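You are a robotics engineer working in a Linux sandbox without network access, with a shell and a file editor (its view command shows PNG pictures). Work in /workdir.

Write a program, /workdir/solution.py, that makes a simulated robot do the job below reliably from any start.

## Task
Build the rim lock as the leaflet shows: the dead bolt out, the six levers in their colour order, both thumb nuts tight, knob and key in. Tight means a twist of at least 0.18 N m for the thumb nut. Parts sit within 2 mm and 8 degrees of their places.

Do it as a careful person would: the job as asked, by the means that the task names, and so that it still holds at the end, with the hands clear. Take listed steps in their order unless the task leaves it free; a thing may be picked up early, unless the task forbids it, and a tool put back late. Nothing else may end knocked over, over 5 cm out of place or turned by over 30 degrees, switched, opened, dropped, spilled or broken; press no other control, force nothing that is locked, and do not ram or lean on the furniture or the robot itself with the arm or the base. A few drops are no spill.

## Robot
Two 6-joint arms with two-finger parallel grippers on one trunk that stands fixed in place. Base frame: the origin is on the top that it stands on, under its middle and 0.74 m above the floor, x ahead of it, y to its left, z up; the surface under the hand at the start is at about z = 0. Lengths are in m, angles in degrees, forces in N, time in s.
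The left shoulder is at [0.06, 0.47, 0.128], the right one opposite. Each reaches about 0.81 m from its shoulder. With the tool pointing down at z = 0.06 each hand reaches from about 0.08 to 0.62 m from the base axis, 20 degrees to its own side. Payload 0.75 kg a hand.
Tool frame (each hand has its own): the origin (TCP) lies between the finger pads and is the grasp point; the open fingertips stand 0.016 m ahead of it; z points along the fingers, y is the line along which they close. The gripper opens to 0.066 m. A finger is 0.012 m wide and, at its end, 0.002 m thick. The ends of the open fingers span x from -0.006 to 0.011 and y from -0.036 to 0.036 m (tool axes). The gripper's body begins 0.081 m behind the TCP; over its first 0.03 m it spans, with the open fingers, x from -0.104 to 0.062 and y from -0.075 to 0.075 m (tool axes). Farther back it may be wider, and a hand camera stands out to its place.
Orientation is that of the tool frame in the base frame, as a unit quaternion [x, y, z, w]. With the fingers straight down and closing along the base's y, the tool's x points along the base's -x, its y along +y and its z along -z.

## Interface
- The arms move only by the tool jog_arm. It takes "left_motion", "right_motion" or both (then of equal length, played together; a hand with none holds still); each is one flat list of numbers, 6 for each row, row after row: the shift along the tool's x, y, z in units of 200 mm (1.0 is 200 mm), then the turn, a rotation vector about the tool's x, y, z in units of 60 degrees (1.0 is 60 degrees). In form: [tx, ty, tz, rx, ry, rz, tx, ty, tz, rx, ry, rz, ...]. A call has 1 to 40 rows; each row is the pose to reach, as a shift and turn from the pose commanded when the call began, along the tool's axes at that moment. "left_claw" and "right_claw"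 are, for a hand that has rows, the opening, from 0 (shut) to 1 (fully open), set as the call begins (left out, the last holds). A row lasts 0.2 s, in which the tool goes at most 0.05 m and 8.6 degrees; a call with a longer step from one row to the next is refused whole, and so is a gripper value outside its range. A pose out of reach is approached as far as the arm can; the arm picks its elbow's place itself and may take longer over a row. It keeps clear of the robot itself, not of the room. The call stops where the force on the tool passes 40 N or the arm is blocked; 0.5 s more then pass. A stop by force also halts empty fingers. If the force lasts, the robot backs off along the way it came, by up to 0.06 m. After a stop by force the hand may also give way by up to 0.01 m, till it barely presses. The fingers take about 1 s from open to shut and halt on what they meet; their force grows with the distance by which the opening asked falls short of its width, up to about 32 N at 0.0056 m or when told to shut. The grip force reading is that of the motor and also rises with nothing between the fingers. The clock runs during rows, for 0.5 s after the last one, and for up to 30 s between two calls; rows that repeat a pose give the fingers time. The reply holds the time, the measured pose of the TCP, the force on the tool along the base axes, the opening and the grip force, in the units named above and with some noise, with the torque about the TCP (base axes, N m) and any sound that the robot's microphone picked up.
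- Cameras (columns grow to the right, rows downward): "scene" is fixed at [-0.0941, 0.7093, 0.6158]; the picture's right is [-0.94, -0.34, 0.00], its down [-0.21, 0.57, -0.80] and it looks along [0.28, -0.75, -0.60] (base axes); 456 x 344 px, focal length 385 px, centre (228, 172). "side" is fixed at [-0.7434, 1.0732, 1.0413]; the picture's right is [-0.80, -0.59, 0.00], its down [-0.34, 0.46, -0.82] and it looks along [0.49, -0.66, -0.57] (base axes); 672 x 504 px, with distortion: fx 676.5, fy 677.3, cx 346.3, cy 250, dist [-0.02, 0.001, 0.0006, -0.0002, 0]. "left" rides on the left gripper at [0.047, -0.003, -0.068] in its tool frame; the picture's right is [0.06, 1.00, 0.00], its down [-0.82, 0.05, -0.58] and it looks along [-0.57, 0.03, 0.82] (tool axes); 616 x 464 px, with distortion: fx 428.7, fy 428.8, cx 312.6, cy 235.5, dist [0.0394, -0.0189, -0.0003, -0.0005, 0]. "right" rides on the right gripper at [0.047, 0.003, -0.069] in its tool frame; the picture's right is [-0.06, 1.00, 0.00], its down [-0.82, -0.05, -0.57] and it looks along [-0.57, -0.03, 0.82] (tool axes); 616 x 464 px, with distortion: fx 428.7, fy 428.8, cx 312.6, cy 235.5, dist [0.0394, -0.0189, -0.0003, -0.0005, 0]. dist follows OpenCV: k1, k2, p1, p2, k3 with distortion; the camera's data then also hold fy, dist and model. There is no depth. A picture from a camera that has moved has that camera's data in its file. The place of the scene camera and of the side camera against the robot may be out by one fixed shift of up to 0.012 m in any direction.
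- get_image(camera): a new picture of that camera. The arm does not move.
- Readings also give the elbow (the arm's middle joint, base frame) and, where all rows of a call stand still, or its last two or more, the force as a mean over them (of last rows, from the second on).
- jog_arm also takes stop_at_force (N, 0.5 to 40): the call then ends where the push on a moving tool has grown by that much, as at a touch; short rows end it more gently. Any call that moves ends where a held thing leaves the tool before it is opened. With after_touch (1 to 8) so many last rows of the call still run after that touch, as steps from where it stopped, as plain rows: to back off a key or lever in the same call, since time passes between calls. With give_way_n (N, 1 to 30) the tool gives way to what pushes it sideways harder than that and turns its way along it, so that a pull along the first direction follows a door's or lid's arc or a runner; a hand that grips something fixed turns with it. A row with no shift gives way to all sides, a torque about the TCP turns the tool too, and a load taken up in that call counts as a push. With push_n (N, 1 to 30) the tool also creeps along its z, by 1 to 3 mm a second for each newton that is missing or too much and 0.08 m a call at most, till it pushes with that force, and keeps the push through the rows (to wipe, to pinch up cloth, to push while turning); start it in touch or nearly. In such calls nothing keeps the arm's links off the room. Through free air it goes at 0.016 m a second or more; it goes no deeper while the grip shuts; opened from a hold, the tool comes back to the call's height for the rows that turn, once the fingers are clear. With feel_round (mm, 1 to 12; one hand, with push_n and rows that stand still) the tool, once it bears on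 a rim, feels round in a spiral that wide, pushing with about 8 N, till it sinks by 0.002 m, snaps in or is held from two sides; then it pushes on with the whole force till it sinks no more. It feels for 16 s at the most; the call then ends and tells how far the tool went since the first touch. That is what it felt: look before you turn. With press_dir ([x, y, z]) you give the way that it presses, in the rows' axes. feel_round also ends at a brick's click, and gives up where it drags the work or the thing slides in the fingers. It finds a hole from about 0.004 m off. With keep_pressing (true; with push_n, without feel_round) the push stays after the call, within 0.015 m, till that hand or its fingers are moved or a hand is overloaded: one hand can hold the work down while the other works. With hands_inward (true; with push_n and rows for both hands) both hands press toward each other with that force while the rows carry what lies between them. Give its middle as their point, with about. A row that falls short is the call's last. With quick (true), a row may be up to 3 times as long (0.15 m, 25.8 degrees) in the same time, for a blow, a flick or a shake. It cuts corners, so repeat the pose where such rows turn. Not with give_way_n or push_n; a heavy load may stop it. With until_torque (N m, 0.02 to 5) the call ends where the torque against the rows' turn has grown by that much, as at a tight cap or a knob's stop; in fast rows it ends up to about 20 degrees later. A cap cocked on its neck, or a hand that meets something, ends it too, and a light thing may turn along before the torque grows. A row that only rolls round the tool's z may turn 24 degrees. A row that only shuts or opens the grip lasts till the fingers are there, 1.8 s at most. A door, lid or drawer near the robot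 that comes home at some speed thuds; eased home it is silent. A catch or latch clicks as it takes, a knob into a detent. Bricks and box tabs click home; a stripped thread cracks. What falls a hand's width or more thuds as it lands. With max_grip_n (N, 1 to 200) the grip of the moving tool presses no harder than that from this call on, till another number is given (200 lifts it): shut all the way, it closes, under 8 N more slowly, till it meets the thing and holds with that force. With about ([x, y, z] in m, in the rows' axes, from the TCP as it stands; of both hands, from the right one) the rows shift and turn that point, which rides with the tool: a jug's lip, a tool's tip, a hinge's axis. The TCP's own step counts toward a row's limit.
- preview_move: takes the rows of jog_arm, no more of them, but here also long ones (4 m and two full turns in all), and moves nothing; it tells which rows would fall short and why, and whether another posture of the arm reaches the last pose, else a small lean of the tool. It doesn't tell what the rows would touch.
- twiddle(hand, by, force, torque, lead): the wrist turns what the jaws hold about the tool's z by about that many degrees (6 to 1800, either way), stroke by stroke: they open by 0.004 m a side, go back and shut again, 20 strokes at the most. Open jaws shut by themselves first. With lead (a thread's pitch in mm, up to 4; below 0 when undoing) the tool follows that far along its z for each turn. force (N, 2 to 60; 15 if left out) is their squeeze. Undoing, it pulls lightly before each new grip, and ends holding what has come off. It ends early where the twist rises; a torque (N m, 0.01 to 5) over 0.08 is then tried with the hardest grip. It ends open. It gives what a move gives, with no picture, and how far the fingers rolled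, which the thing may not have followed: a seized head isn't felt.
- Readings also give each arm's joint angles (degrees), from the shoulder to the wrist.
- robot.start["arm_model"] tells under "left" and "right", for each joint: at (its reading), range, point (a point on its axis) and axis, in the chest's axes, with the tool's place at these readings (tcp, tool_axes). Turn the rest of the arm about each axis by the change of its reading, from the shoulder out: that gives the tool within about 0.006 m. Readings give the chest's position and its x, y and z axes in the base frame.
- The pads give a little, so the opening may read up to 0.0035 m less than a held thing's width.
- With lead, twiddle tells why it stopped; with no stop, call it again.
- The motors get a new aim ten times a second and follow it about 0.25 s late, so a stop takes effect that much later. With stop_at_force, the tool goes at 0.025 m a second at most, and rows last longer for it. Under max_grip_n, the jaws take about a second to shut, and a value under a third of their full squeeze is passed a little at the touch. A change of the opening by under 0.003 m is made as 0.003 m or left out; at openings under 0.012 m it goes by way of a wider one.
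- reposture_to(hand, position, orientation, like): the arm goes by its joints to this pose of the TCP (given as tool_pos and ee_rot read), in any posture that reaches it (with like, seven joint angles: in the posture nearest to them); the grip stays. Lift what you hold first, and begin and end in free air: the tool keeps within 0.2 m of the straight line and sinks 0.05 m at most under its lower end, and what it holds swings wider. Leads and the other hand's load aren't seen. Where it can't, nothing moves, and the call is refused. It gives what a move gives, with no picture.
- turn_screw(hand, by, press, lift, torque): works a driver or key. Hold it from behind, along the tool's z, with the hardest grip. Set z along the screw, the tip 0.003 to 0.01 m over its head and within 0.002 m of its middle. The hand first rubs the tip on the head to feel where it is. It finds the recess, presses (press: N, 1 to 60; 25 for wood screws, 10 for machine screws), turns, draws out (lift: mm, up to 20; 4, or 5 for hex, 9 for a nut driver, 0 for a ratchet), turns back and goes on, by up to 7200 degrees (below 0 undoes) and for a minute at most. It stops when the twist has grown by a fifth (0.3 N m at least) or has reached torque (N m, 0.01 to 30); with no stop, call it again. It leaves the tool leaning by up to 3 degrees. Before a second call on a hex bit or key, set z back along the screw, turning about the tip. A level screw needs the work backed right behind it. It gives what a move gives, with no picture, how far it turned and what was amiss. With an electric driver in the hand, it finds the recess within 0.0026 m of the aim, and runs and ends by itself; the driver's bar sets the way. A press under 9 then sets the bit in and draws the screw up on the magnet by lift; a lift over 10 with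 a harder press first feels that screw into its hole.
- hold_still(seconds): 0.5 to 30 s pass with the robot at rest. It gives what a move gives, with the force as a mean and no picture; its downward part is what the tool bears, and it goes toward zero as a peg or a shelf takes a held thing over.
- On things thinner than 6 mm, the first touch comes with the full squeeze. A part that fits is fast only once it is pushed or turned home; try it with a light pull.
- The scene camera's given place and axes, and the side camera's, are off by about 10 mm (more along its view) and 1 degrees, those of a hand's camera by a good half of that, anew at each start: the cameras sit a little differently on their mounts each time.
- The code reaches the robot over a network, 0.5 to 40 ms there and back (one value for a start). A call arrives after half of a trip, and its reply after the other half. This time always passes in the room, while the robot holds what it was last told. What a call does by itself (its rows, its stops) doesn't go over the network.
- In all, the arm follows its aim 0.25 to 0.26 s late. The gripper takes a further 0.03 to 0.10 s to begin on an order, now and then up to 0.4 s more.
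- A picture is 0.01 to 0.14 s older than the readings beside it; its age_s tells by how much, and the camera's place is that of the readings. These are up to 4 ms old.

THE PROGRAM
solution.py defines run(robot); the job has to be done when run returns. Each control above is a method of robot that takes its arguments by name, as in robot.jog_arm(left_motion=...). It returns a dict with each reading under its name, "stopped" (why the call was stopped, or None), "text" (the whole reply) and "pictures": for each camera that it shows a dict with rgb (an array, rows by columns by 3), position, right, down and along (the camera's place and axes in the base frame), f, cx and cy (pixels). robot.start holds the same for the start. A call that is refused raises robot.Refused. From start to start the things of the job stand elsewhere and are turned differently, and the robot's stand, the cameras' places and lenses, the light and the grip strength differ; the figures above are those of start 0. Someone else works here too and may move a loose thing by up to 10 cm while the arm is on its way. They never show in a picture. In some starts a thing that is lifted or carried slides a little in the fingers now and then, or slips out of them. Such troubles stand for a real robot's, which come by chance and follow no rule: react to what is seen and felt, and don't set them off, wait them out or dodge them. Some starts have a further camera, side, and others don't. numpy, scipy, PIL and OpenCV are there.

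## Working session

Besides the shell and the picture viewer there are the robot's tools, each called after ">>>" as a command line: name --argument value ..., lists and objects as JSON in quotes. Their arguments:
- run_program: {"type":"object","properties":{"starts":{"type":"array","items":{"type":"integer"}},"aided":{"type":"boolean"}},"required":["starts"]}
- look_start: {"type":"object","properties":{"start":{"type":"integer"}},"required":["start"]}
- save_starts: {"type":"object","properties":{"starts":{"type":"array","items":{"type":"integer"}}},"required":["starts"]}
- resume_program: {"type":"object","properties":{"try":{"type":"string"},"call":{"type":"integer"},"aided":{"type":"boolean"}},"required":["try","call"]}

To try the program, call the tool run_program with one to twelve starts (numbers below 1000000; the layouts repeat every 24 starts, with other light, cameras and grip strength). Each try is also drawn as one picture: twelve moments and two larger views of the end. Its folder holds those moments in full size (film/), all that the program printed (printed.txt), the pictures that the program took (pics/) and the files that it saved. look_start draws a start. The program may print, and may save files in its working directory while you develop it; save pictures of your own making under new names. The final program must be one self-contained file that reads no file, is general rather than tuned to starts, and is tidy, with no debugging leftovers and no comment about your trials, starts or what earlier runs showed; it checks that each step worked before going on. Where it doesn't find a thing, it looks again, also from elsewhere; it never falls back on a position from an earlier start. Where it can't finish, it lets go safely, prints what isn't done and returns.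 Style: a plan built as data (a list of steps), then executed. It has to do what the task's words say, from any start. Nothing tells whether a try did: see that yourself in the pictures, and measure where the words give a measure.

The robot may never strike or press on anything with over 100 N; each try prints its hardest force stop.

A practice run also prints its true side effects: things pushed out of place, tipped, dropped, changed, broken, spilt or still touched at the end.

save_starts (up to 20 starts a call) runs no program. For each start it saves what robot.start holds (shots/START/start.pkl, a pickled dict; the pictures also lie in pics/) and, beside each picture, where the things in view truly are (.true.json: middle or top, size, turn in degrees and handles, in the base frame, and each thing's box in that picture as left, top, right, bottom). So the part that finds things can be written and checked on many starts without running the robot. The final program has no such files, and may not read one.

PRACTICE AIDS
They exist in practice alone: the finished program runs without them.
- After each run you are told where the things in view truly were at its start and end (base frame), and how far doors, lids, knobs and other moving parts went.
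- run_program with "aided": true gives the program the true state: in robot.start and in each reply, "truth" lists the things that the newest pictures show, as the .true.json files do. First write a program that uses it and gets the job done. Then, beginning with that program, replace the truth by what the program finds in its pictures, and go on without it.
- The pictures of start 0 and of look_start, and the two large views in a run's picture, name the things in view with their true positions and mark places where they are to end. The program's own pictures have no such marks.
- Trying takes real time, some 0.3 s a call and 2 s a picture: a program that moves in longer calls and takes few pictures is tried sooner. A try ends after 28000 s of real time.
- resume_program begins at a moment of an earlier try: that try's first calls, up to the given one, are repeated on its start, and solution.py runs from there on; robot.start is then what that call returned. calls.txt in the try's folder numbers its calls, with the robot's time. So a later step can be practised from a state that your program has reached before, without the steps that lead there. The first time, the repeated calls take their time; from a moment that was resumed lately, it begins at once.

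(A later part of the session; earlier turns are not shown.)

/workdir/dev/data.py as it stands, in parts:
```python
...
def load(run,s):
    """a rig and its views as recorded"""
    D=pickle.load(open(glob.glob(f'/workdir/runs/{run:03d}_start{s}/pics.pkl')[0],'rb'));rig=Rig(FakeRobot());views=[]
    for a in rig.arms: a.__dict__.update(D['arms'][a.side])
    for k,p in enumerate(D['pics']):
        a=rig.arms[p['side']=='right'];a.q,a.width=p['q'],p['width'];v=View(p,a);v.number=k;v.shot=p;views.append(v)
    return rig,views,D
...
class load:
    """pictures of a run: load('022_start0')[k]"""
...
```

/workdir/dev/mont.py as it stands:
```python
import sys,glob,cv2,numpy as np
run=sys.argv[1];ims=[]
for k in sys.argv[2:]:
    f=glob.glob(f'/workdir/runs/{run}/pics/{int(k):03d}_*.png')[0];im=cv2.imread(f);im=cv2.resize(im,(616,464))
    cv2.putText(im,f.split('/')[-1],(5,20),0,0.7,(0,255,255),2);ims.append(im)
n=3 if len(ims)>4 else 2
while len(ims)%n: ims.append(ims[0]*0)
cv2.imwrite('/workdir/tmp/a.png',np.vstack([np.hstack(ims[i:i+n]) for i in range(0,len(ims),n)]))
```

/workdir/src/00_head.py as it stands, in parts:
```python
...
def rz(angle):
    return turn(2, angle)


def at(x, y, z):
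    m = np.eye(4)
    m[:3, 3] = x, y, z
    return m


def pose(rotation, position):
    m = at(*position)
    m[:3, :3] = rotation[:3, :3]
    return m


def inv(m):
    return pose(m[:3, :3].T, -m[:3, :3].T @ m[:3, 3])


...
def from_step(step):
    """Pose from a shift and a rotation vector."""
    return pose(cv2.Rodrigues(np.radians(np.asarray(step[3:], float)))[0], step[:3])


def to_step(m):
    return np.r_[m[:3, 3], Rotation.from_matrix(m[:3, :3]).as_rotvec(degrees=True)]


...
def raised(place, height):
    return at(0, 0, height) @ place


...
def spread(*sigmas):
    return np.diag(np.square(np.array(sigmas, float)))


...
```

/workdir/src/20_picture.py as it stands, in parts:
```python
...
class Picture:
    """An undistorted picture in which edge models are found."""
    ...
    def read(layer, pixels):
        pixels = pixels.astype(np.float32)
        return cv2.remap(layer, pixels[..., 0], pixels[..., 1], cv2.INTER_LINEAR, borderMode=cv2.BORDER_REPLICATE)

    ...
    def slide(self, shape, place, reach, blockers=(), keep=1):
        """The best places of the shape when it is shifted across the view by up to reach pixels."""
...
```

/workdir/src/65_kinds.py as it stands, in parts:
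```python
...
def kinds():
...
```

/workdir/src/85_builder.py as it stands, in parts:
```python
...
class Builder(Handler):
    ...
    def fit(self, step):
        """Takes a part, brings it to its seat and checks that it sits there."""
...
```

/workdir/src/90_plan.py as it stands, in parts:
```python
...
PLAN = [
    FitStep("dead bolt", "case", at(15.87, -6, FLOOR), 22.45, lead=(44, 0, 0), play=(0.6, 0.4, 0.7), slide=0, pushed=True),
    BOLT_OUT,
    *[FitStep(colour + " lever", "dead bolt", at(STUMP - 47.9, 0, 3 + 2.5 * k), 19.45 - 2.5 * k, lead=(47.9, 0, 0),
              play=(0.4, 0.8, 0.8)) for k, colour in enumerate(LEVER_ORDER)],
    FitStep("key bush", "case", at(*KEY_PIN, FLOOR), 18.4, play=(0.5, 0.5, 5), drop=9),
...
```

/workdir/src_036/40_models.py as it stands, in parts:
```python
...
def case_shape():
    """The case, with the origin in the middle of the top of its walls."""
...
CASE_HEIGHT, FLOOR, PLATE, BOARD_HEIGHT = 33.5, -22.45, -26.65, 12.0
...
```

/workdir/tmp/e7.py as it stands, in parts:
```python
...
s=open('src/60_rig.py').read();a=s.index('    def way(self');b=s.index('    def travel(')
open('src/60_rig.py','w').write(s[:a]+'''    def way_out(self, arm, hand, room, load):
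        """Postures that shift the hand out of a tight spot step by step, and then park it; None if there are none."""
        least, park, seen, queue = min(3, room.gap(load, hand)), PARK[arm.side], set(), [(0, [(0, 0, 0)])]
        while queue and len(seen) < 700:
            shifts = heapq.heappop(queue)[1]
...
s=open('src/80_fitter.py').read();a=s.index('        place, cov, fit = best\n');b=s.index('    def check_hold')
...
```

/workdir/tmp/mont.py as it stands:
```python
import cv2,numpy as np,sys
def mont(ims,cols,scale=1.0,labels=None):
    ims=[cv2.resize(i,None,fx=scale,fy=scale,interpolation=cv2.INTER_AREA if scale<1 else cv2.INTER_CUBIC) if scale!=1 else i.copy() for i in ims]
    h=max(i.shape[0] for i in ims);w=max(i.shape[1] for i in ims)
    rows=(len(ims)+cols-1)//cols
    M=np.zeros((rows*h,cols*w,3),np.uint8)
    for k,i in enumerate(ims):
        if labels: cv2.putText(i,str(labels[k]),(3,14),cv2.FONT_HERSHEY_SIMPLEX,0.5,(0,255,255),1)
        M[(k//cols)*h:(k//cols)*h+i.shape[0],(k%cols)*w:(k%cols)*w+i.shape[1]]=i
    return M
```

```bash
cd /workdir && cat dev/lib.py | head -30; cat > dev/rel.py <<'EOF'
# rel.py RUN part idx...  : pose of a part against the case in pictures of a clean run
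exec(open('/workdir/dev/data.py').read())
import sys
run,name=sys.argv[1:3];flip=False
K=kinds();step=[s for s in PLAN if s.name==name and isinstance(s,FitStep)][0]
seat=step.seat if step.on=='case' else [s for s in PLAN if s.name==step.on and isinstance(s,FitStep)][0].seat@step.seat
ims=[]
for k in sys.argv[3:]:
    f=glob.glob(f'/workdir/runs/{run}/pics/{int(k):03d}_*.png')[0];p=json.load(open(f[:-3]+'json'));p['rgb']=cv2.imread(f)[:,:,::-1].copy()
    pic=Picture(p);cam=pose(np.array([p['right'],p['down'],p['along']]).T,np.array(p['position'])*1000);cam=from_step(to_step(cam))
    best=None
    for C in (at(183,-10,CASE_HEIGHT)@rz(-90),at(117,10,CASE_HEIGHT)@rz(90)):
      for dz in (-8,0,8):
       for a in (-4,0,4):
        M=inv(cam)@raised(C,dz)@rz(a);sh=case_shape()
        for _,m in pic.slide(sh,M,70,[],3):
            ft=pic.fit(sh,m,spread(10,10,10,4,4,4),[],reach=12)
            if best is None or ft.score>best.score: best=ft
      if best.score>.3: break
    sh=K[name].shape;M=best.place@seat
    fs=[pic.fit(sh,m,spread(3,3,3,5,5,5),[],reach=12) for a in (-4,0,4) for z in (0,3) for _,m in pic.slide(sh,M@at(0,0,z)@rz(a),20,[],2)]
    ft=max(fs,key=lambda f:f.score)
    print(k,round(best.score,2),round(ft.score,2),to_step(inv(M)@ft.place).round(1))
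EOF
python3 dev/rel.py 040_start2004 latch 376 396 399 409 413 428 437 465 495 526 576 599 630 642 644
```

```text
import glob,pickle,json,sys,os
for _f in sorted(glob.glob('/workdir/src/[0-9]*.py')):
    exec(compile(open(_f).read(),_f,'exec'))
sys.path.insert(0,'/workdir/tmp')
from mont import mont
np.set_printoptions(precision=2,suppress=True,linewidth=220)
def overlay(pic,items,scale=2,crop=None,gain=None,blockers=()):
    im=pic.rgb[:,:,::-1]
    if gain is None: gain=min(3,235/np.percentile(im,98))
    im=np.clip(im*gain,0,255).astype(np.uint8)
    im=cv2.resize(im,None,fx=scale,fy=scale,interpolation=cv2.INTER_CUBIC)
    allp=[]
    for k,(sh,M) in enumerate(items):
        i,a=pic.visible(sh,M,blockers)
        if not len(i): continue
        _,px,_=pic.outline(sh,M,i,a); allp.append(px)
        for u in px: cv2.circle(im,tuple(np.round(((u+.5)*scale-.5)*16).astype(int)),12,[(0,0,255),(0,255,0),(255,0,255),(255,255,0)][k%4],-1,cv2.LINE_AA,4)
    if crop=='auto' and allp:
        a=np.vstack(allp); crop=(max(0,a[:,0].min()-15),max(0,a[:,1].min()-15),a[:,0].max()+15,a[:,1].max()+15)
    if crop is not None and crop!='auto':
        x0,y0,x1,y1=[int(c*scale) for c in crop]; im=im[y0:y1,x0:x1]
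    return im
def fitmont(ims,cols,w,h,labels=None):
    out=[]
    for i in ims:
        s=min(w/i.shape[1],h/i.shape[0]); out.append(cv2.resize(i,None,fx=s,fy=s,interpolation=cv2.INTER_AREA if s<1 else cv2.INTER_CUBIC))
    return mont(out,cols,1,labels)
def learn(make,par,views,fixed=(),widths=(4,3,2,1.4,1,1,.8,.8),sig=3.,posecov=None,verbose=True):
    """views: list of [pic, place, blockers]; refines shape parameters and poses together"""
    par=dict(par);p0=dict(par);names=[k for k in par if k not in fixed]
376 0.35 0.41 [-1.2  1.9  5.1 -1.5 -4.5  0.1]
396 0.44 0.73 [ 0.5 -2.1  0.5  0.2 -0.4  4.3]
399 0.44 0.73 [ 0.4 -2.  -0.2  0.1 -0.2  4.2]
409 0.44 0.57 [-0.1 -1.9 -0.5  0.5  0.1  4.5]
413 0.38 0.7 [ 0.3 -2.2  0.3 -0.  -0.4  4.2]
428 0.49 0.65 [ 0.3 -2.3  0.2  0.2  0.3  4.7]
437 0.45 0.72 [ 0.3 -2.2  0.3 -0.1 -0.   4.3]
465 0.28 0.73 [ 0.  -2.   0.6  0.   0.3  4.1]
495 0.28 0.66 [ 0.3 -2.1  0.3  0.1  0.   4.2]
526 0.39 0.69 [-1.3 -2.4  0.3  0.  -0.1  4.1]
576 0.42 0.75 [-1.4 -2.4  0.4 -0.2 -0.4  4. ]
599 0.28 0.67 [-1.4 -2.2  0.4 -0.  -0.   3.9]
630 0.45 0.72 [-1.4 -2.3  0.3 -0.  -0.   4. ]
642 0.47 0.64 [-1.6 -2.4  0.3  0.2 -0.1  4.2]
644 0.47 0.61 [-1.5 -2.3  0.3  0.3 -0.2  4.1]
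```

```bash
cd /workdir && ls runs/040_start2004/pics/*.png | sed 's/.*\///' | sed -n '110,140p' | tr '\n' ' '; python3 dev/mont.py 040_start2004 657 660 669 682 725 733 750 754 769
```

```text
568_right.png 571_left.png 576_right.png 588_right.png 590_right.png 593_left.png 599_right.png 620_left.png 622_left.png 625_right.png 630_left.png 642_left.png 644_left.png 650_right.png 657_right.png 660_right.png 669_right.png 682_right.png 685_left.png 689_right.png 693_right.png 696_right.png 704_right.png 717_left.png 720_right.png 724_left.png 734_left.png 763_left.png 765_left.png 770_left.png 772_left.png Traceback (most recent call last):
  File "/workdir/dev/mont.py", line 4, in <module>
    f=glob.glob(f'/workdir/runs/{run}/pics/{int(k):03d}_*.png')[0];im=cv2.imread(f);im=cv2.resize(im,(616,464))
      ~~~~~~~~~~~~~~~~~~~~~~~~~~~~~~~~~~~~~~~~~~~~~~~~~~~~~~~~~^^^
IndexError: list index out of range
```

View /workdir/tmp/a.png

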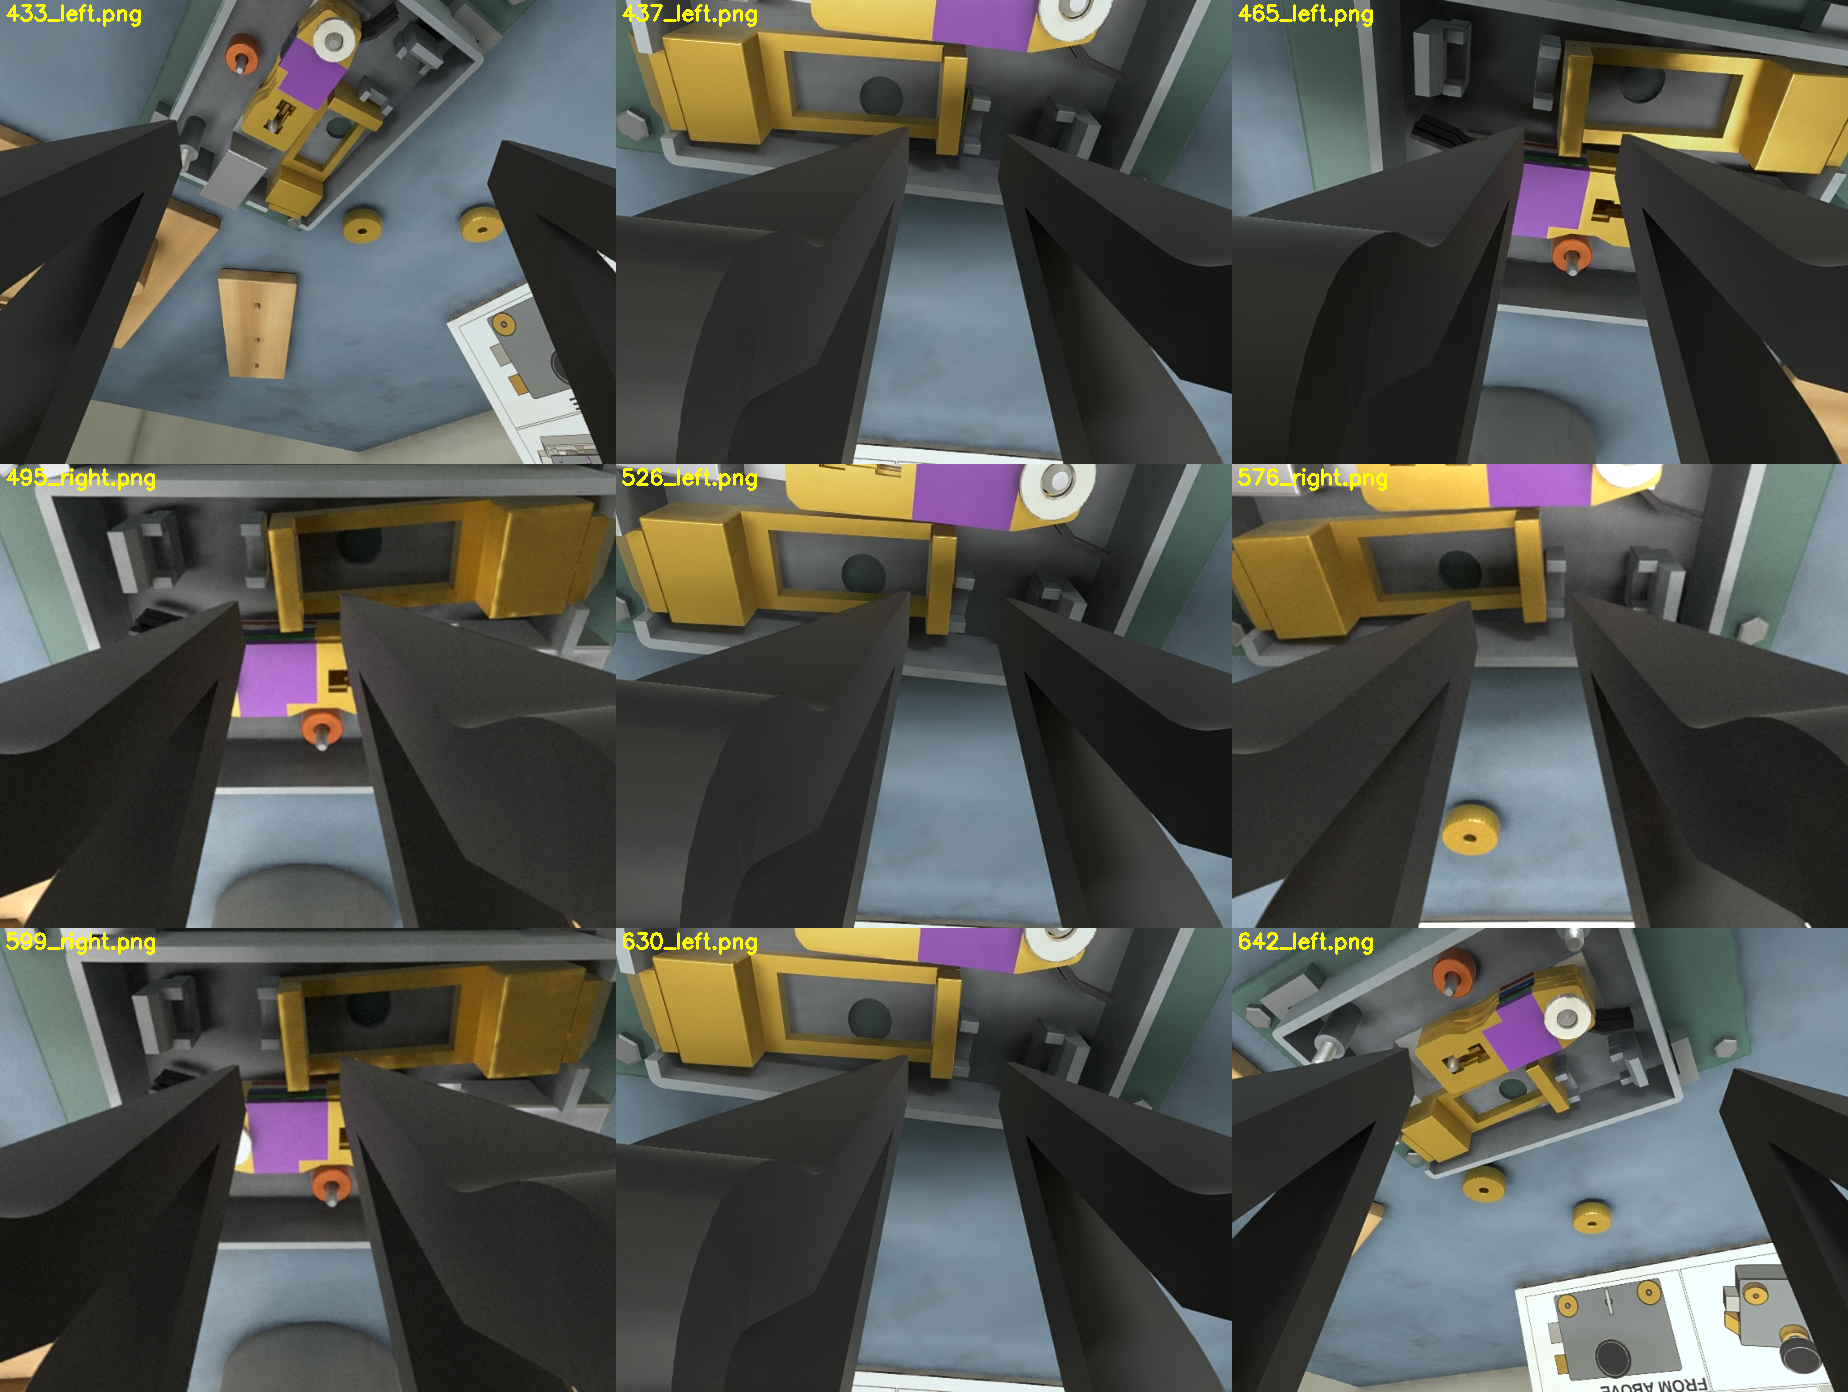

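```bash
cd /workdir && sed -i 's/cv2.resize(im,(616,464))/cv2.resize(im,(462,348),interpolation=cv2.INTER_AREA)/' dev/mont.py && python3 dev/mont.py 040_start2004 650 657 660 669 682 724 734 763 772 && python3 dev/rel.py 040_start2004 latch 650 657 682 685 734 763 772 790
```

```text
650 0.46 0.65 [-1.4 -2.4  0.3 -0.3  0.   4.1]
657 0.44 0.69 [ 0.2 -2.1  0.1  0.2 -0.   4.2]
682 0.39 0.88 [-2.6 -1.1 -6.6  1.2  9.1  1.9]
685 0.42 0.75 [ 0.5 -1.3  0.2  0.2 -0.1  2.2]
734 0.46 0.54 [ 0.7 -1.2  0.3 -0.5  0.4  2.3]
763 0.48 0.66 [-0.5 -1.6  0.3 -0.2  0.6  2.8]
772 0.54 0.71 [-0.3 -1.7 -0.2 -0.1 -0.3  2.8]Traceback (most recent call last):
  File "/workdir/dev/rel.py", line 9, in <module>
    f=glob.glob(f'/workdir/runs/{run}/pics/{int(k):03d}_*.png')[0];p=json.load(open(f[:-3]+'json'));p['rgb']=cv2.imread(f)[:,:,::-1].copy()
      ~~~~~~~~~~~~~~~~~~~~~~~~~~~~~~~~~~~~~~~~~~~~~~~~~~~~~~~~~^^^
IndexError: list index out of range
```

View /workdir/tmp/a.png

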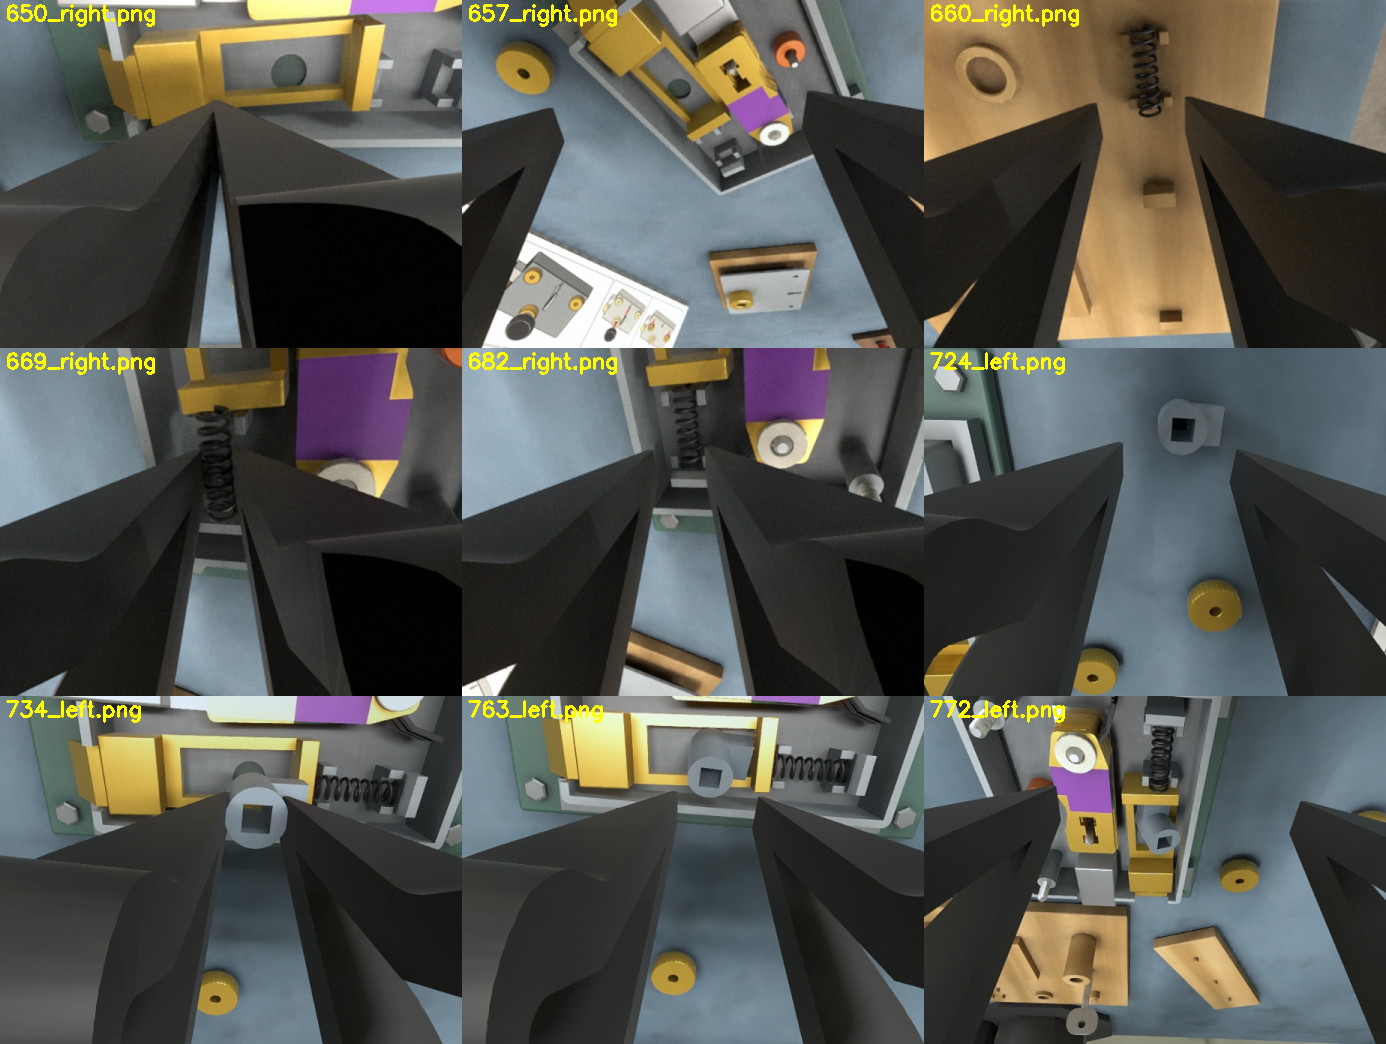

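```bash
cd /workdir && for s in 2012 2008; do ls runs/040_start$s/pics/*.png | sed 's/.*\///;s/.png//' | sort -n | tr '\n' ' '; echo; echo; done; grep -h -A400 "==== step 10 " runs/036*/log.txt | grep -B1 "^seated\| seated" | grep -A1 "latch " | grep seated | head -40
```

```text
000_left 000_right 000_scene 000_side 008_left 010_left 014_left 017_left 019_left 022_left 024_left 027_left 029_left 035_right 037_right 041_right 043_right 046_right 049_right 051_right 054_right 056_right 059_right 061_right 064_right 066_right 069_right 071_right 076_left 079_left 081_left 083_left 086_left 093_right 103_right 125_right 127_right 132_left 141_left 154_left 157_left 168_left 202_left 231_left 261_left 289_left 321_left 354_left 368_left 372_right 376_left 385_left 416_left 446_left 475_left 505_left 547_left 550_left 558_left 587_left 619_left 648_left 676_left 703_left 725_left 728_left 736_left 745_left 748_left 757_left 774_left 777_left 792_left 814_left 817_right 820_right 824_right 836_right 848_right 852_right 860_right 866_right 869_right 877_right 895_right 897_right 902_right 912_left 918_right 925_right 928_right 937_right 952_right 954_right 957_right 961_right 970_right 994_right 998_left 1000_left 1003_left 1011_left 1012_left 1014_left 1025_left 1028_right 1032_right 1036_right 1044_right 1057_right 1065_right 1073_right 1084_right 1097_right 1107_right 1118_right 1131_right 1133_right 1136_right 1140_right 1148_right 1159_right 1162_right 1165_right 1175_right 1187_right 1196_right 1205_right 1217_right 1226_right 1235_right 1245_right 1259_right 1263_right 1271_right 1273_right 1300_right 1303_right 1306_right 1309_right 1317_right 1336_right 

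000_left 000_right 000_scene 000_side 008_left 010_left 014_left 017_left 019_left 022_left 024_left 027_left 029_left 035_right 037_right 041_right 044_right 046_right 049_right 051_right 054_right 056_right 059_right 061_right 064_right 066_right 069_right 074_left 077_left 079_left 081_left 084_left 086_left 090_left 099_left 113_left 115_left 120_right 128_right 144_right 147_right 156_right 179_right 183_left 188_left 190_left 193_right 198_left 207_left 217_left 222_right 232_right 245_right 248_right 261_right 272_right 275_right 286_right 296_right 299_right 310_right 325_right 328_left 331_left 336_left 346_left 357_left 360_left 368_left 380_left 383_left 391_left 409_left 411_left 414_left 430_left 441_left 444_left 448_left 452_left 461_left 473_right 476_left 479_left 489_left 504_left 506_left 508_left 512_right 523_right 524_right 526_right 539_right 542_left 547_left 552_left 559_left 572_left 583_left 593_left 602_left 610_left 618_left 631_left 643_left 646_left 650_left 655_left 664_left 673_left 676_right 679_right 690_right 701_right 709_right 717_right 726_right 738_right 746_right 756_right 769_right 775_left 782_left 784_left 831_left 835_right 838_right 841_right 850_right 869_right 

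[332 p62] seated [ 0.28 -0.4   0.29  0.01 -0.21  0.62] 0.52
[334 p63] seated [ 0.48 -0.34  0.03 -0.8   0.42  0.74] 0.61
[358 p66] seated [ 0.51 -0.26 -0.09  0.03 -0.96  0.26] 0.74
[389 p72] seated [-0.07 -0.35  0.65  1.27  0.41  0.41] 0.07
[373 p64] seated [-0.64  0.36  0.08  0.13 -0.07 -0.73] 0.68
[375 p65] seated [-0.24  0.36  0.07 -0.23  0.7  -0.71] 0.65
[397 p68] seated [ 1.62 -0.03 -0.24 -0.04  0.57  0.2 ] 0.79
[445 p74] seated [-0.02  0.33 -0.22  0.06 -0.27 -0.74] 0.39
[322 p60] seated [ 0.12  0.08 -1.57  0.05  1.29  0.08] 0.72
[324 p61] seated [ 1.08  0.24 -0.15 -0.52  0.51  0.36] 0.71
[350 p64] seated [ 0.32 -0.4  -0.11  0.16 -3.09 -0.67] 0.76
[381 p70] seated [ 0.78  0.02  0.03  0.12 -0.2   0.05] 0.47
[315 p61] seated [ 0.32 -1.25  0.41  0.09 -0.32  2.74] 0.66
[317 p62] seated [ 0.36 -1.3  -0.08  0.12  0.36  2.69] 0.69
[347 p66] seated [ 2.12 -0.17 -0.37  0.03  0.47  0.18] 0.82
[350 p67] seated [ 0.55 -0.04  0.11  0.16 -0.83  0.13] 0.83
[393 p73] seated [-0.71 -0.62  0.14  0.21 -0.37  0.55] 0.5
[444 p78] seated [-0.3   0.58  0.18 -0.12 -0.15 -0.21] 0.69
[446 p79] seated [-0.41  0.54 -0.36  0.32  0.5  -0.26] 0.68
[482 p82] seated [-1.83  0.1   0.31 -0.05 -4.39  1.74] 0.85
[485 p83] seated [ 0.42  0.39  0.19  0.16 -0.68 -0.3 ] 0.84
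[521 p89] seated [ 0.42  0.18  0.14  0.2   0.24 -0.46] 0.63
[323 p60] seated [ 0.73  0.2   0.51 -0.26 -0.45  0.62] 0.63
[325 p61] seated [ 0.24  0.15 -0.45  0.13  0.13  0.61] 0.68
[352 p64] seated [ 0.82 -0.49 -0.15  0.05 -2.21 -0.24] 0.86
[385 p70] seated [0.57 0.16 0.01 0.2  0.57 1.07] 0.66
[479 p109] seated [-0.64  0.61  0.14 -0.26 -0.09 -1.27] 0.7
[481 p110] seated [-0.32  0.61  0.23 -0.92  0.26 -1.21] 0.71
[512 p113] seated [ 0.52 -0.43 -0.12  0.18 -0.8   0.03] 0.78
[576 p123] seated [-0.28  0.14 -0.36  0.27 -0.44 -0.7 ] 0.33
[379 p62] seated [-1.07  0.28  0.48 -0.19  0.56 -0.76] 0.66
[381 p63] seated [-1.44  0.16  0.09  0.98  0.17 -0.89] 0.69
[394 p65] seated [-0.69  0.36 -0.25 -0.01 -0.3  -0.96] 0.5
[433 p69] seated [ 0.73 -0.96 -0.08 -0.07  1.5   2.85] 0.83
[468 p75] seated [ 0.16  0.14 -0.16  0.46  0.44  0.64] 0.71
[396 p71] seated [ 0.29 -0.06  0.35  0.05 -0.27  0.23] 0.69
[398 p72] seated [ 0.06 -0.08 -0.3  -0.02  0.2   0.25] 0.73
[420 p75] seated [ 0.59 -0.19 -0.11  0.09 -3.55 -0.7 ] 0.86
[513 p89] seated [ 0.82  0.51  0.14  0.11  0.35 -0.35] 0.67
```

```bash
cd /workdir && python3 dev/mont.py 040_start2012 141 154 168 202 289 385 558 703 725; python3 dev/rel.py 040_start2012 "dead bolt" 125 127 ; python3 dev/rel.py 040_start2012 "red lever" 154; python3 dev/rel.py 040_start2012 "white lever" 725
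```

```text
125 0.45 0.76 [ 0.3  0.1  0.7  0.  -0.1  0.1]
127 0.67 0.77 [ 0.   0.1  0.1 -0.2  0.2 -0. ]
154 0.41 0.9 [-0.5 -0.   1.1 -0.6  0.7  0.1]
725 0.42 0.88 [-0.5  0.   3.7 -0.   0.8  0.1]
```

View /workdir/tmp/a.png

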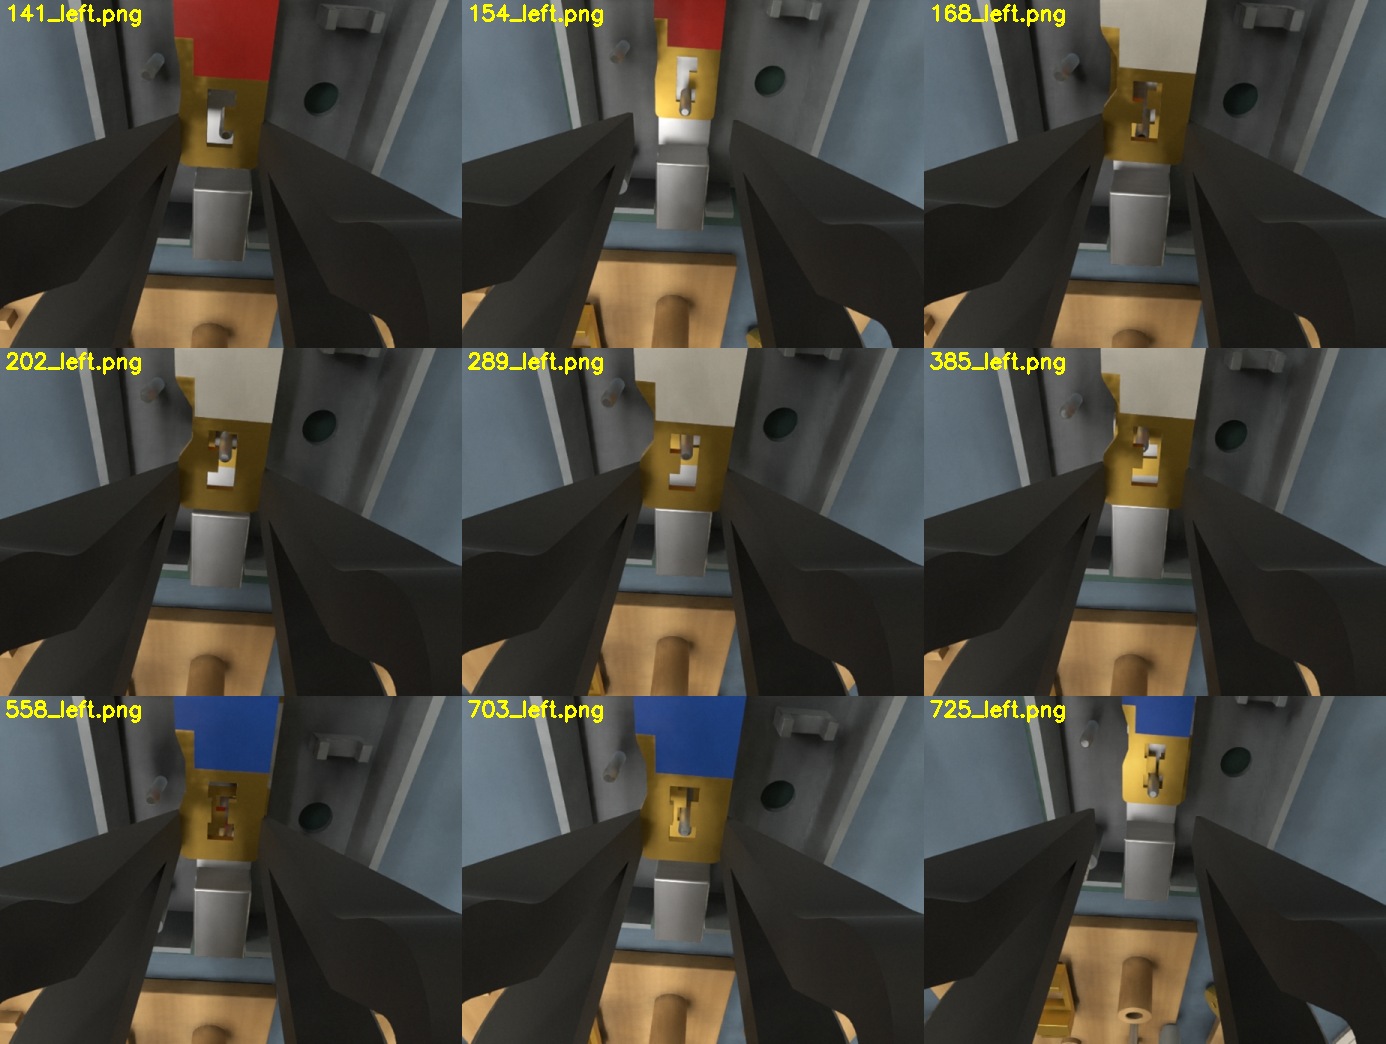

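```bash
cd /workdir && python3 dev/mont.py 040_start2008 128 144 147 156 179 183 190 198 207; cat dev/x_run.py dev/rec.py; cat src/50_arm.py
```

```text
import os,traceback
TN={'latch':'latch bolt'};SKIP=();CALLS=[0];PLAIN=set();TEXTS=open("texts.txt","w",buffering=1)
class Counted:
    def __init__(s,r): s._r=r;s.start=r.start;s.Refused=r.Refused;s.last=r.start
    def __getattr__(s,n):
        f=getattr(s._r,n)
        def g(**k):
            CALLS[0]+=1;r=f(**k);s.last=r
            t=' | '.join(l for l in r.get('text','').split('\n') if l.strip() and not l.startswith(('left_','right_','chest','time_s','left joints allow','right joints allow')))
            TEXTS.write(f'{CALLS[0]} {n} {r.get("text")}\n')
            if n!='get_image' and (t not in PLAIN or r.get('stopped')): log('   call',CALLS[0],n,r.get('stopped'),t[:400]);PLAIN.add(t)
            return r
        return g
def note(*w): log(f'[{CALLS[0]} p{len(SHOTS)-1}]',*[round(float(x),2) if isinstance(x,(float,np.floating)) else x for x in w])
def state(rig,bench):
    idx={t:i for i,t in enumerate(rig.things)}
    return dict(calls=CALLS[0],cruise=rig.cruise,things=[(t.place,getattr(t,'cov',None),getattr(t,'sure',None),t.seat) for t in rig.things],
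      arms=[{k:(idx.get(v) if k=='held' else v.copy() if isinstance(v,np.ndarray) else v) for k,v in a.__dict__.items() if k!='rig'} for a in rig.arms],
      grey=[bench.grey.get(a) for a in rig.arms],sightings=[(rig.arms.index(a),q,idx[t],h,i) for a,q,t,h,i in bench.sightings])
def restore(rig,bench,S):
    bench.case.shape=case_shape();CALLS[0]=S['calls'];rig.cruise=S['cruise']
    for t,(p,c,home,f) in zip(rig.things,S['things']):
        t.place=p
        if home is not None: t.cov,t.sure=c,home
        if isinstance(f,np.ndarray): t.seat=f
        elif f: t.seat=inv(S['things'][1][0])@p
    for h,b in zip(bench.holders,bench.boards): h.place=b.place
    for a,d,g in zip(rig.arms,S['arms'],S['grey']):
        a.__dict__.update(d);a.held=None if d['held'] is None else rig.things[d['held']];bench.grey[a]=g
    bench.sightings=[(rig.arms[a],q,rig.things[t],h,i) for a,q,t,h,i in S['sightings']]
def _picture(self,arm):
    r=self.robot.get_image(camera=arm.side);shot=r['pictures'][arm.side];v=View(shot,arm);v.number=len(SHOTS)
    SHOTS.append(dict(shot,rgb=None,side=arm.side,q=arm.q.copy(),width=arm.width,truth=r.get('truth'),Y=arm.camera,cam=v.camera,call=CALLS[0],held=arm.held and (arm.held.name,arm.in_hand),places=[(t.name,t.place) for t in self.things]))
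    return v
Rig.picture=_picture
def quick_nuts():
    def screw(self,arm,nut):
        arm.roll(min(arm.aim[5]+40,165),12);self.let_go(arm,34,arm.hand@arm.in_hand)
    Builder.screw=screw;old=Builder.seated
    def seated(self,step,part,views=()):
        if step.screwed and views: part.seat=raised(step.seat,5);return True
        return old(self,step,part,views)
    Builder.seated=seated
INJECT={};NOW=[None];RNG=np.random.default_rng();GAVE=[];_travel=Rig.travel
def _slippy(self,arm,goal,opening=None):
    if NOW[0] is None or not arm.held: return _travel(self,arm,goal,opening)
    NOW[0]=None;self.park(self.other(arm));arm.fix=np.eye(4);path=self.way(arm,goal)
    i=int(np.argmax(np.abs(np.diff(path,axis=0)).max(1)));f=min(1,RNG.uniform(0,1.15));tilt=RNG.uniform(-12,12,2)
    H=arm.chain(path[i]+f*(path[i+1]-path[i]))[-1];q=arm.joints_for(raised(H,8)@rx(tilt[0])@ry(tilt[1]))
    arm.follow(path[:i+1]+[q if arm.room_at(q)>5 else arm.joints_for(H)]);note('INJECT',f,tilt,arm.hand[:3,3])
    arm.work_fingers(arm.width+6);arm.work_fingers(0);raise Snag('INJECT')
Rig.travel=_slippy
def run(robot):
    robot=Counted(robot);rig=Rig(robot);bench=Bench(rig,PART_NAMES);b=Builder(rig,bench);first=0
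    try:
        if RESUME:
            first=RESUME[1];restore(rig,bench,pickle.load(open(f'/workdir/runs/{RESUME[0]}/state{first}.pkl','rb')))
        else:
            bench.survey()
            for t in rig.things[1:]: log(t.name,None if t.place is None else to_step(t.place))
        for k,step in list(enumerate(PLAN))[first:LAST]:
            if k in SKIP: continue
            pickle.dump(state(rig,bench),open(f'state{k}.pkl','wb'))
            log(f'==== step {k} {step.name} call {CALLS[0]} cpu {time.process_time():.0f} real {time.time()-T0:.0f}')
            NOW[0]=k if RNG.random()<INJECT.get(k,0) else None
            try: b.carry_out(step)
            except Exception:
                log(traceback.format_exc());note('SNAG','GAVE UP');b.snagged=True;GAVE.append(k)
                if len(GAVE)>1: break
            for t in robot.last.get('truth') or []:
                if TN.get(step.name,step.name.replace(' lever','-marked lever')) in t['name']: log('  truth',t['name'],t['centre'],t['yaw'],t['tilt'])
        k=min(LAST,len(PLAN));pickle.dump(state(rig,bench),open(f'state{k}.pkl','wb'));log('==== step',k,'call',CALLS[0])
    except Exception:
        log(traceback.format_exc());b.snagged=True
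    finally:
        dump(rig);b.withdraw();log('cpu',time.process_time(),'real',time.time()-T0)

def wrap(angle, period=360):
    return (angle + period / 2) % period - period / 2
# ---- dev recorder
import pickle,time
LOGF=open('log.txt','w',buffering=1)
np.set_printoptions(precision=2,suppress=True,linewidth=220)
def log(*a): print(*a,file=LOGF)
SHOTS=[];T0=time.time()
def _picture(self,arm):
    r=self.robot.get_image(camera=arm.side);shot=r['pictures'][arm.side];v=View(shot,arm);v.number=len(SHOTS)
    SHOTS.append(dict(shot,side=arm.side,q=arm.q.copy(),width=arm.width,truth=r.get('truth'),other=self.other(arm).q.copy(),Y=arm.camera,fix=arm.fix,offsets=arm.offsets.copy()))
    return v
Rig.picture=_picture
def dump(rig,**more):
    pickle.dump(dict(pics=SHOTS,arms={a.side:dict(offsets=a.offsets,camera=a.camera,camera_cov=a.camera_cov) for a in rig.arms},**more),open('pics.pkl','wb'))
# ---------------------------------------------------------------- arms

class Snag(Exception):
    """Something went wrong that another go may mend."""


class Lost(Exception):
    """Something went wrong that no further go will mend."""


FULL_OPENING = 66.0
CAUTION = 3  # room to spare between the hand and the robot's body, until the robot asks for more
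RETREATS = [at(0, 0, 0)] * 2 + [at(*apply(rz(way), (far, 0, far / 2))) for far in (4, 10) for way in range(0, 360, 60)]
JOINT_SCATTER = 0.15  # of the place where a joint comes to rest
STICKY = np.array([1, 1, 1, 0, 0, 1], bool)  # joints whose friction holds them while others move
JOINT_SETS = [np.flatnonzero((a, b, c, 1, 1, d)) for a, b, c, d in itertools.product((0, 1), repeat=4)]


class Arm:
    """Drives one arm in a closed loop on its readings.  Its poses are true ones, as far as they are calibrated."""

    def __init__(self, rig, side):
        self.rig, self.side = rig, side
        self.offsets = np.zeros(15)  # shift of the shoulder, zeros of the joints, step from the tool to the hand
        self.fix = np.eye(4)  # what the last picture adds to that
        # A joint stands while its aim leads it by less than a dead band: the band's middle and half width.
        self.band = np.array([(0, 0.27), (-1.0, 0.72), (-0.45, 0.42), (0, 0.1), (0, 0.15), (0, 0.4)])
        self.band_cov = np.array([spread(*s) for s in ((.1, .1), (.5, .2), (.3, .12), (.05, .03), (.1, .05), (.1, .1))])
        self.q = self.aim = self.width = self.force = self.twist = None
        self.camera = self.camera_cov = None  # the camera in the hand, as its pictures of the fingers have it
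        self.held = self.in_hand = self.hold_width = None
        self.gripping = False
        self.caution = CAUTION

    def read(self, reply):
        q = np.array(reply[self.side + "_joint angles"])[[0, 1, 3, 4, 5, 6]] * JOINT_SIGN[self.side]
        tool = pose(Rotation.from_quat(reply[self.side + "_ee_rot"]).as_matrix(),
                    np.array(reply[self.side + "_tool_pos"]) * 1000)
        frames, weights = links(self.side, q), np.repeat([1 / 0.1, 1 / 0.06], 3)
        rates = joint_rates(frames, frames[-1]) * weights[:, None]
        miss = to_step(inv(frames[-1]) @ tool) * weights
        self.q = q + np.linalg.solve(rates.T @ rates + np.eye(6) / 0.03 ** 2, rates.T @ miss)
        self.width = reply[self.side + "_grip_width"] * 1000
        self.force = np.array(reply[self.side + "_contact_force"])
        self.twist = -tool[:3, 2] @ reply[self.side + "_wrist_torque"]

    def chain(self, q):
        """The true frames of the links and of the hand, for a reading."""
        frames = [at(*self.offsets[:3]) @ f for f in links(self.side, q + self.offsets[3:9])]
        return frames[:6] + [frames[6] @ from_step(self.offsets[9:])]

    @property
    def hand(self):
        return self.fix @ self.chain(self.q)[-1]

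    @property
    def lost_hold(self):
        return self.width < self.hold_width - min(3, self.hold_width / 2)

    def bulk(self, opening=None):
        """The hand, at least as wide as this opening, with what it holds."""
        shape = Shape().add(hand_bulk(round(max(self.width, opening or 0))))
        return shape.add(self.held.shape, self.in_hand, edges=False) if self.held else shape

    def joints_for(self, hand):
        tool = at(*-self.offsets[:3]) @ inv(self.fix) @ hand @ inv(from_step(self.offsets[9:]))
        q = joint_angles(self.side, tool)
        return None if q is None else q - self.offsets[3:9]

    def room_at(self, q):
        """Roughly how many degrees or millimetres a posture is from the limits of the joints and of the robot's body."""
        return -np.inf if q is None else min(joint_room(q), base_room(self.side, q) - self.caution)

    def take_aim(self):
        """Makes the robot's own aim a known one, with the arm staying where it is or as near to that as it may."""
        self.doubt_sag(0.15)
        for shift in RETREATS:
            tool = shift @ tool_pose(self.side, self.q + self.band[:, 0])
            self.aim = joint_angles(self.side, tool)
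            with contextlib.suppress(Snag):
                if not self.rig.call("reposture_to", hand=self.side, position=(tool[:3, 3] / 1000).tolist(),
                                     orientation=Rotation.from_matrix(tool[:3, :3]).as_quat().tolist())["stopped"]:
                    return
        raise Snag("the arm takes no aim where it is")

    def play(self, aims, opening=None, **options):
        """Sends aims for the joints, one row each."""
        back = inv(tool_pose(self.side, self.aim))
        rows = [to_step(back @ tool_pose(self.side, aim)) / np.repeat([200, 60], 3) for aim in aims]
        options[self.side + "_motion"] = np.ravel(rows).tolist()
        if opening is not None:
            options[self.side + "_claw"] = float(np.clip(opening / FULL_OPENING, 0, 1))
            self.gripping = opening == 0
        reply = self.rig.call("jog_arm", **options)
        self.aim = aims[-1]
        if reply["stopped"]:
            self.take_aim()
            if "until_torque" in options and "torque" in reply["stopped"]:
                return False
            raise Snag("the arm was stopped: " + str(reply["stopped"]))
        if "out of reach" in reply["text"]:
            self.caution += 4 * ("body" in reply["text"])
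            self.take_aim()
            raise Snag("the arm could not follow its way")
        return True

    def roll(self, angle, stride, **options):
        """Turns the last joint to an angle in rows of a given stride; tells whether no torque ended that."""
        aims = np.linspace(self.aim, np.r_[self.aim[:5], angle], int(abs(angle - self.aim[5]) / stride) + 2)[1:]
        aims = np.vstack([aims, aims[-1:]])
        return all(self.play(aims[k:k + 40], **options) for k in range(0, len(aims), 40))

    def check_arrival(self):
        if np.abs(self.aim - self.band[:, 0] - self.q).max() > 4:
            self.take_aim()
            raise Snag("the arm fell short of its aim")

    def doubt_sag(self, amount):
        self.band_cov[:, 0, 0] += (amount * np.array([0.3, 1, 0.7, 0.2, 0.5, 0.2])) ** 2

    def ways(self, change):
        return np.where(STICKY, np.sign(change), np.clip(change / 0.5, -1, 1))

    def aim_for(self, q, change):
        return q + self.band[:, 0] + self.ways(change) * self.band[:, 1]

    def learn_band(self, change, moved):
        """Takes in how far the aim leads each joint that went freely, or that should have gone and did not."""
        self.doubt_sag(0.03 + 0.01 * np.abs(moved[1:3]).sum())
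        for j, way in enumerate(self.ways(change)):
            h = np.array([1, way])
            surprise = self.aim[j] - self.q[j] - h @ self.band[j]
            if not STICKY[j] or moved[j] * way > 0.08 or surprise * way > 0:
                gain = self.band_cov[j] @ h / (h @ self.band_cov[j] @ h + JOINT_SCATTER ** 2)
                self.band[j] += gain * np.clip(surprise, -0.8, 0.8)
                self.band_cov[j] -= np.outer(gain, h @ self.band_cov[j])

    def follow(self, path, pace=1.0, free=True, taut=False, **options):
        """Moves through joint postures; if taut, the joints first take up their slack, so that they start together."""
        aims, before, last = [self.aim], self.q, self.q
        for q in path:
            change = np.where(np.abs(q - last) > 0.05, q - last, 0)
            if taut and q is path[0]:
                aims.append(self.aim_for(last, change))
            begin, end, last = aims[-1], self.aim_for(q, change), q
            coarse = [tool_pose(self.side, a) for a in np.linspace(begin, end, 7)]
            rows = 6 * np.max([apart(a, b) for a, b in zip(coarse, coarse[1:])], axis=0) / (45, 8) / pace
            aims += list(np.linspace(begin, end, int(np.ceil(rows.max() + 1e-6)) + 1)[1:])
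        if len(aims) == 2 and np.abs(aims[1] - aims[0]).max() < 0.4:
            # the motors ignore so small a change, so slacken the shoulder's aim on the way
            aims.insert(1, aims[1] + [0, -0.4 if change[1] >= 0 else 0.4, 0, 0, 0, 0])
        aims += [aims[-1]] * (1 if len(aims) < 5 else 2)
        for k in range(1, len(aims), 20):
            self.play(aims[k:k + 20], **options)
        if free:
            self.learn_band(change, self.q - before)

    def glide(self, goal, pace=0.25, **options):
        """Moves the hand along a straight line."""
        path = [self.joints_for(hand) for hand in line(self.hand, goal)]
        if min(map(joint_room, path)) < 0:
            raise Snag("a straight move leads out of reach")
        self.follow(path, pace, taut=True, **options)

    def lift(self, height, **options):
        """Raises the hand; close to the arm's base it backs off along its fingers instead."""
        goals = raised(self.hand, height), self.hand @ at(0, 0, -1.3 * height)
        self.glide(max(goals, key=lambda goal: min(8, self.room_at(self.joints_for(goal)))), **options)

    def work_fingers(self, opening, relax=True):
        """Opens or shuts the fingers; if relaxed first, no joint is then on the point of moving."""
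        rest = self.q + self.band[:, 0] if relax else self.aim
        self.play([rest] * 3)
        self.play([rest] * 5, opening)

    def stir(self, tip, reach):
        """Wriggles a frame on the hand with the wrist, by up to reach in x, y and heading, while the arm bears on."""
        frames = self.chain(self.q)
        rates = joint_rates(frames, frames[-1] @ tip)[[0, 1, 5], 3:]
        turns = np.linspace(0, 1, 17)[1:]
        moves = np.sin(np.pi * turns) ** 0.7 * np.array([np.cos(17 * turns), np.sin(17 * turns), np.sin(11 * turns)])
        wrist = np.linalg.lstsq(rates, moves * np.array(reach)[:, None], rcond=0.02)[0].T
        self.play([self.aim + np.r_[0, 0, 0, offset] for offset in wrist] + [self.aim])

    def feel(self, reach):
        """Has the robot feel round for a hole under what the hand holds, and press that down into it."""
        self.rig.call("jog_arm", push_n=5, feel_round=reach, press_dir=(-tool_pose(self.side, self.aim)[2, :3]).tolist(),
                      **{self.side + "_motion": [0.0] * 18})
        self.take_aim()

    def miss(self, goal, tip):
        """The step that is left for a frame on the hand, in the goal's axes."""
        return -to_step(inv(goal) @ self.hand @ tip)

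    def posture_near(self, goal, tip, allowed):
        """A posture that takes a frame on the hand to a goal close by, with few joints: each adds its scatter."""
        frames = self.chain(self.q)
        rates = joint_rates(frames, frames[-1] @ tip) / np.array(allowed)[:, None]
        miss, options = self.miss(goal, tip) / allowed, []
        for chosen in JOINT_SETS:
            a, q = rates[:, chosen], self.q.copy()
            step = np.linalg.solve(a.T @ a + 0.05 * np.eye(len(chosen)), a.T @ miss)
            q[chosen] += step
            options.append((np.sum((a @ step - miss) ** 2) + np.sum((a * JOINT_SCATTER) ** 2), q))
        return min(options, key=lambda option: option[0])[1]

    def nudge(self, goal, tip, allowed, press=0, **options):
        """Goes to a goal close by, and so far below it by the shoulder alone, which keeps a blocked hand from creeping."""
        q, frames = self.posture_near(goal, tip, allowed), self.chain(self.q)
        q[1] -= press / joint_rates(frames, at(*(frames[-1] @ tip)[:3, 3]))[2, 1]
        self.follow([q], pace=0.15, **options)

    def settle(self, goal, tip, allowed, goes=8, **options):
        """Nudges until the frame on the hand is as near the goal as allowed; tells whether it is."""
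        for _ in range(goes):
            if np.all(np.abs(self.miss(goal, tip)) <= allowed):
                return True
            self.nudge(goal, tip, allowed, **options)
        return bool(np.all(np.abs(self.miss(goal, tip)) <= allowed))
```

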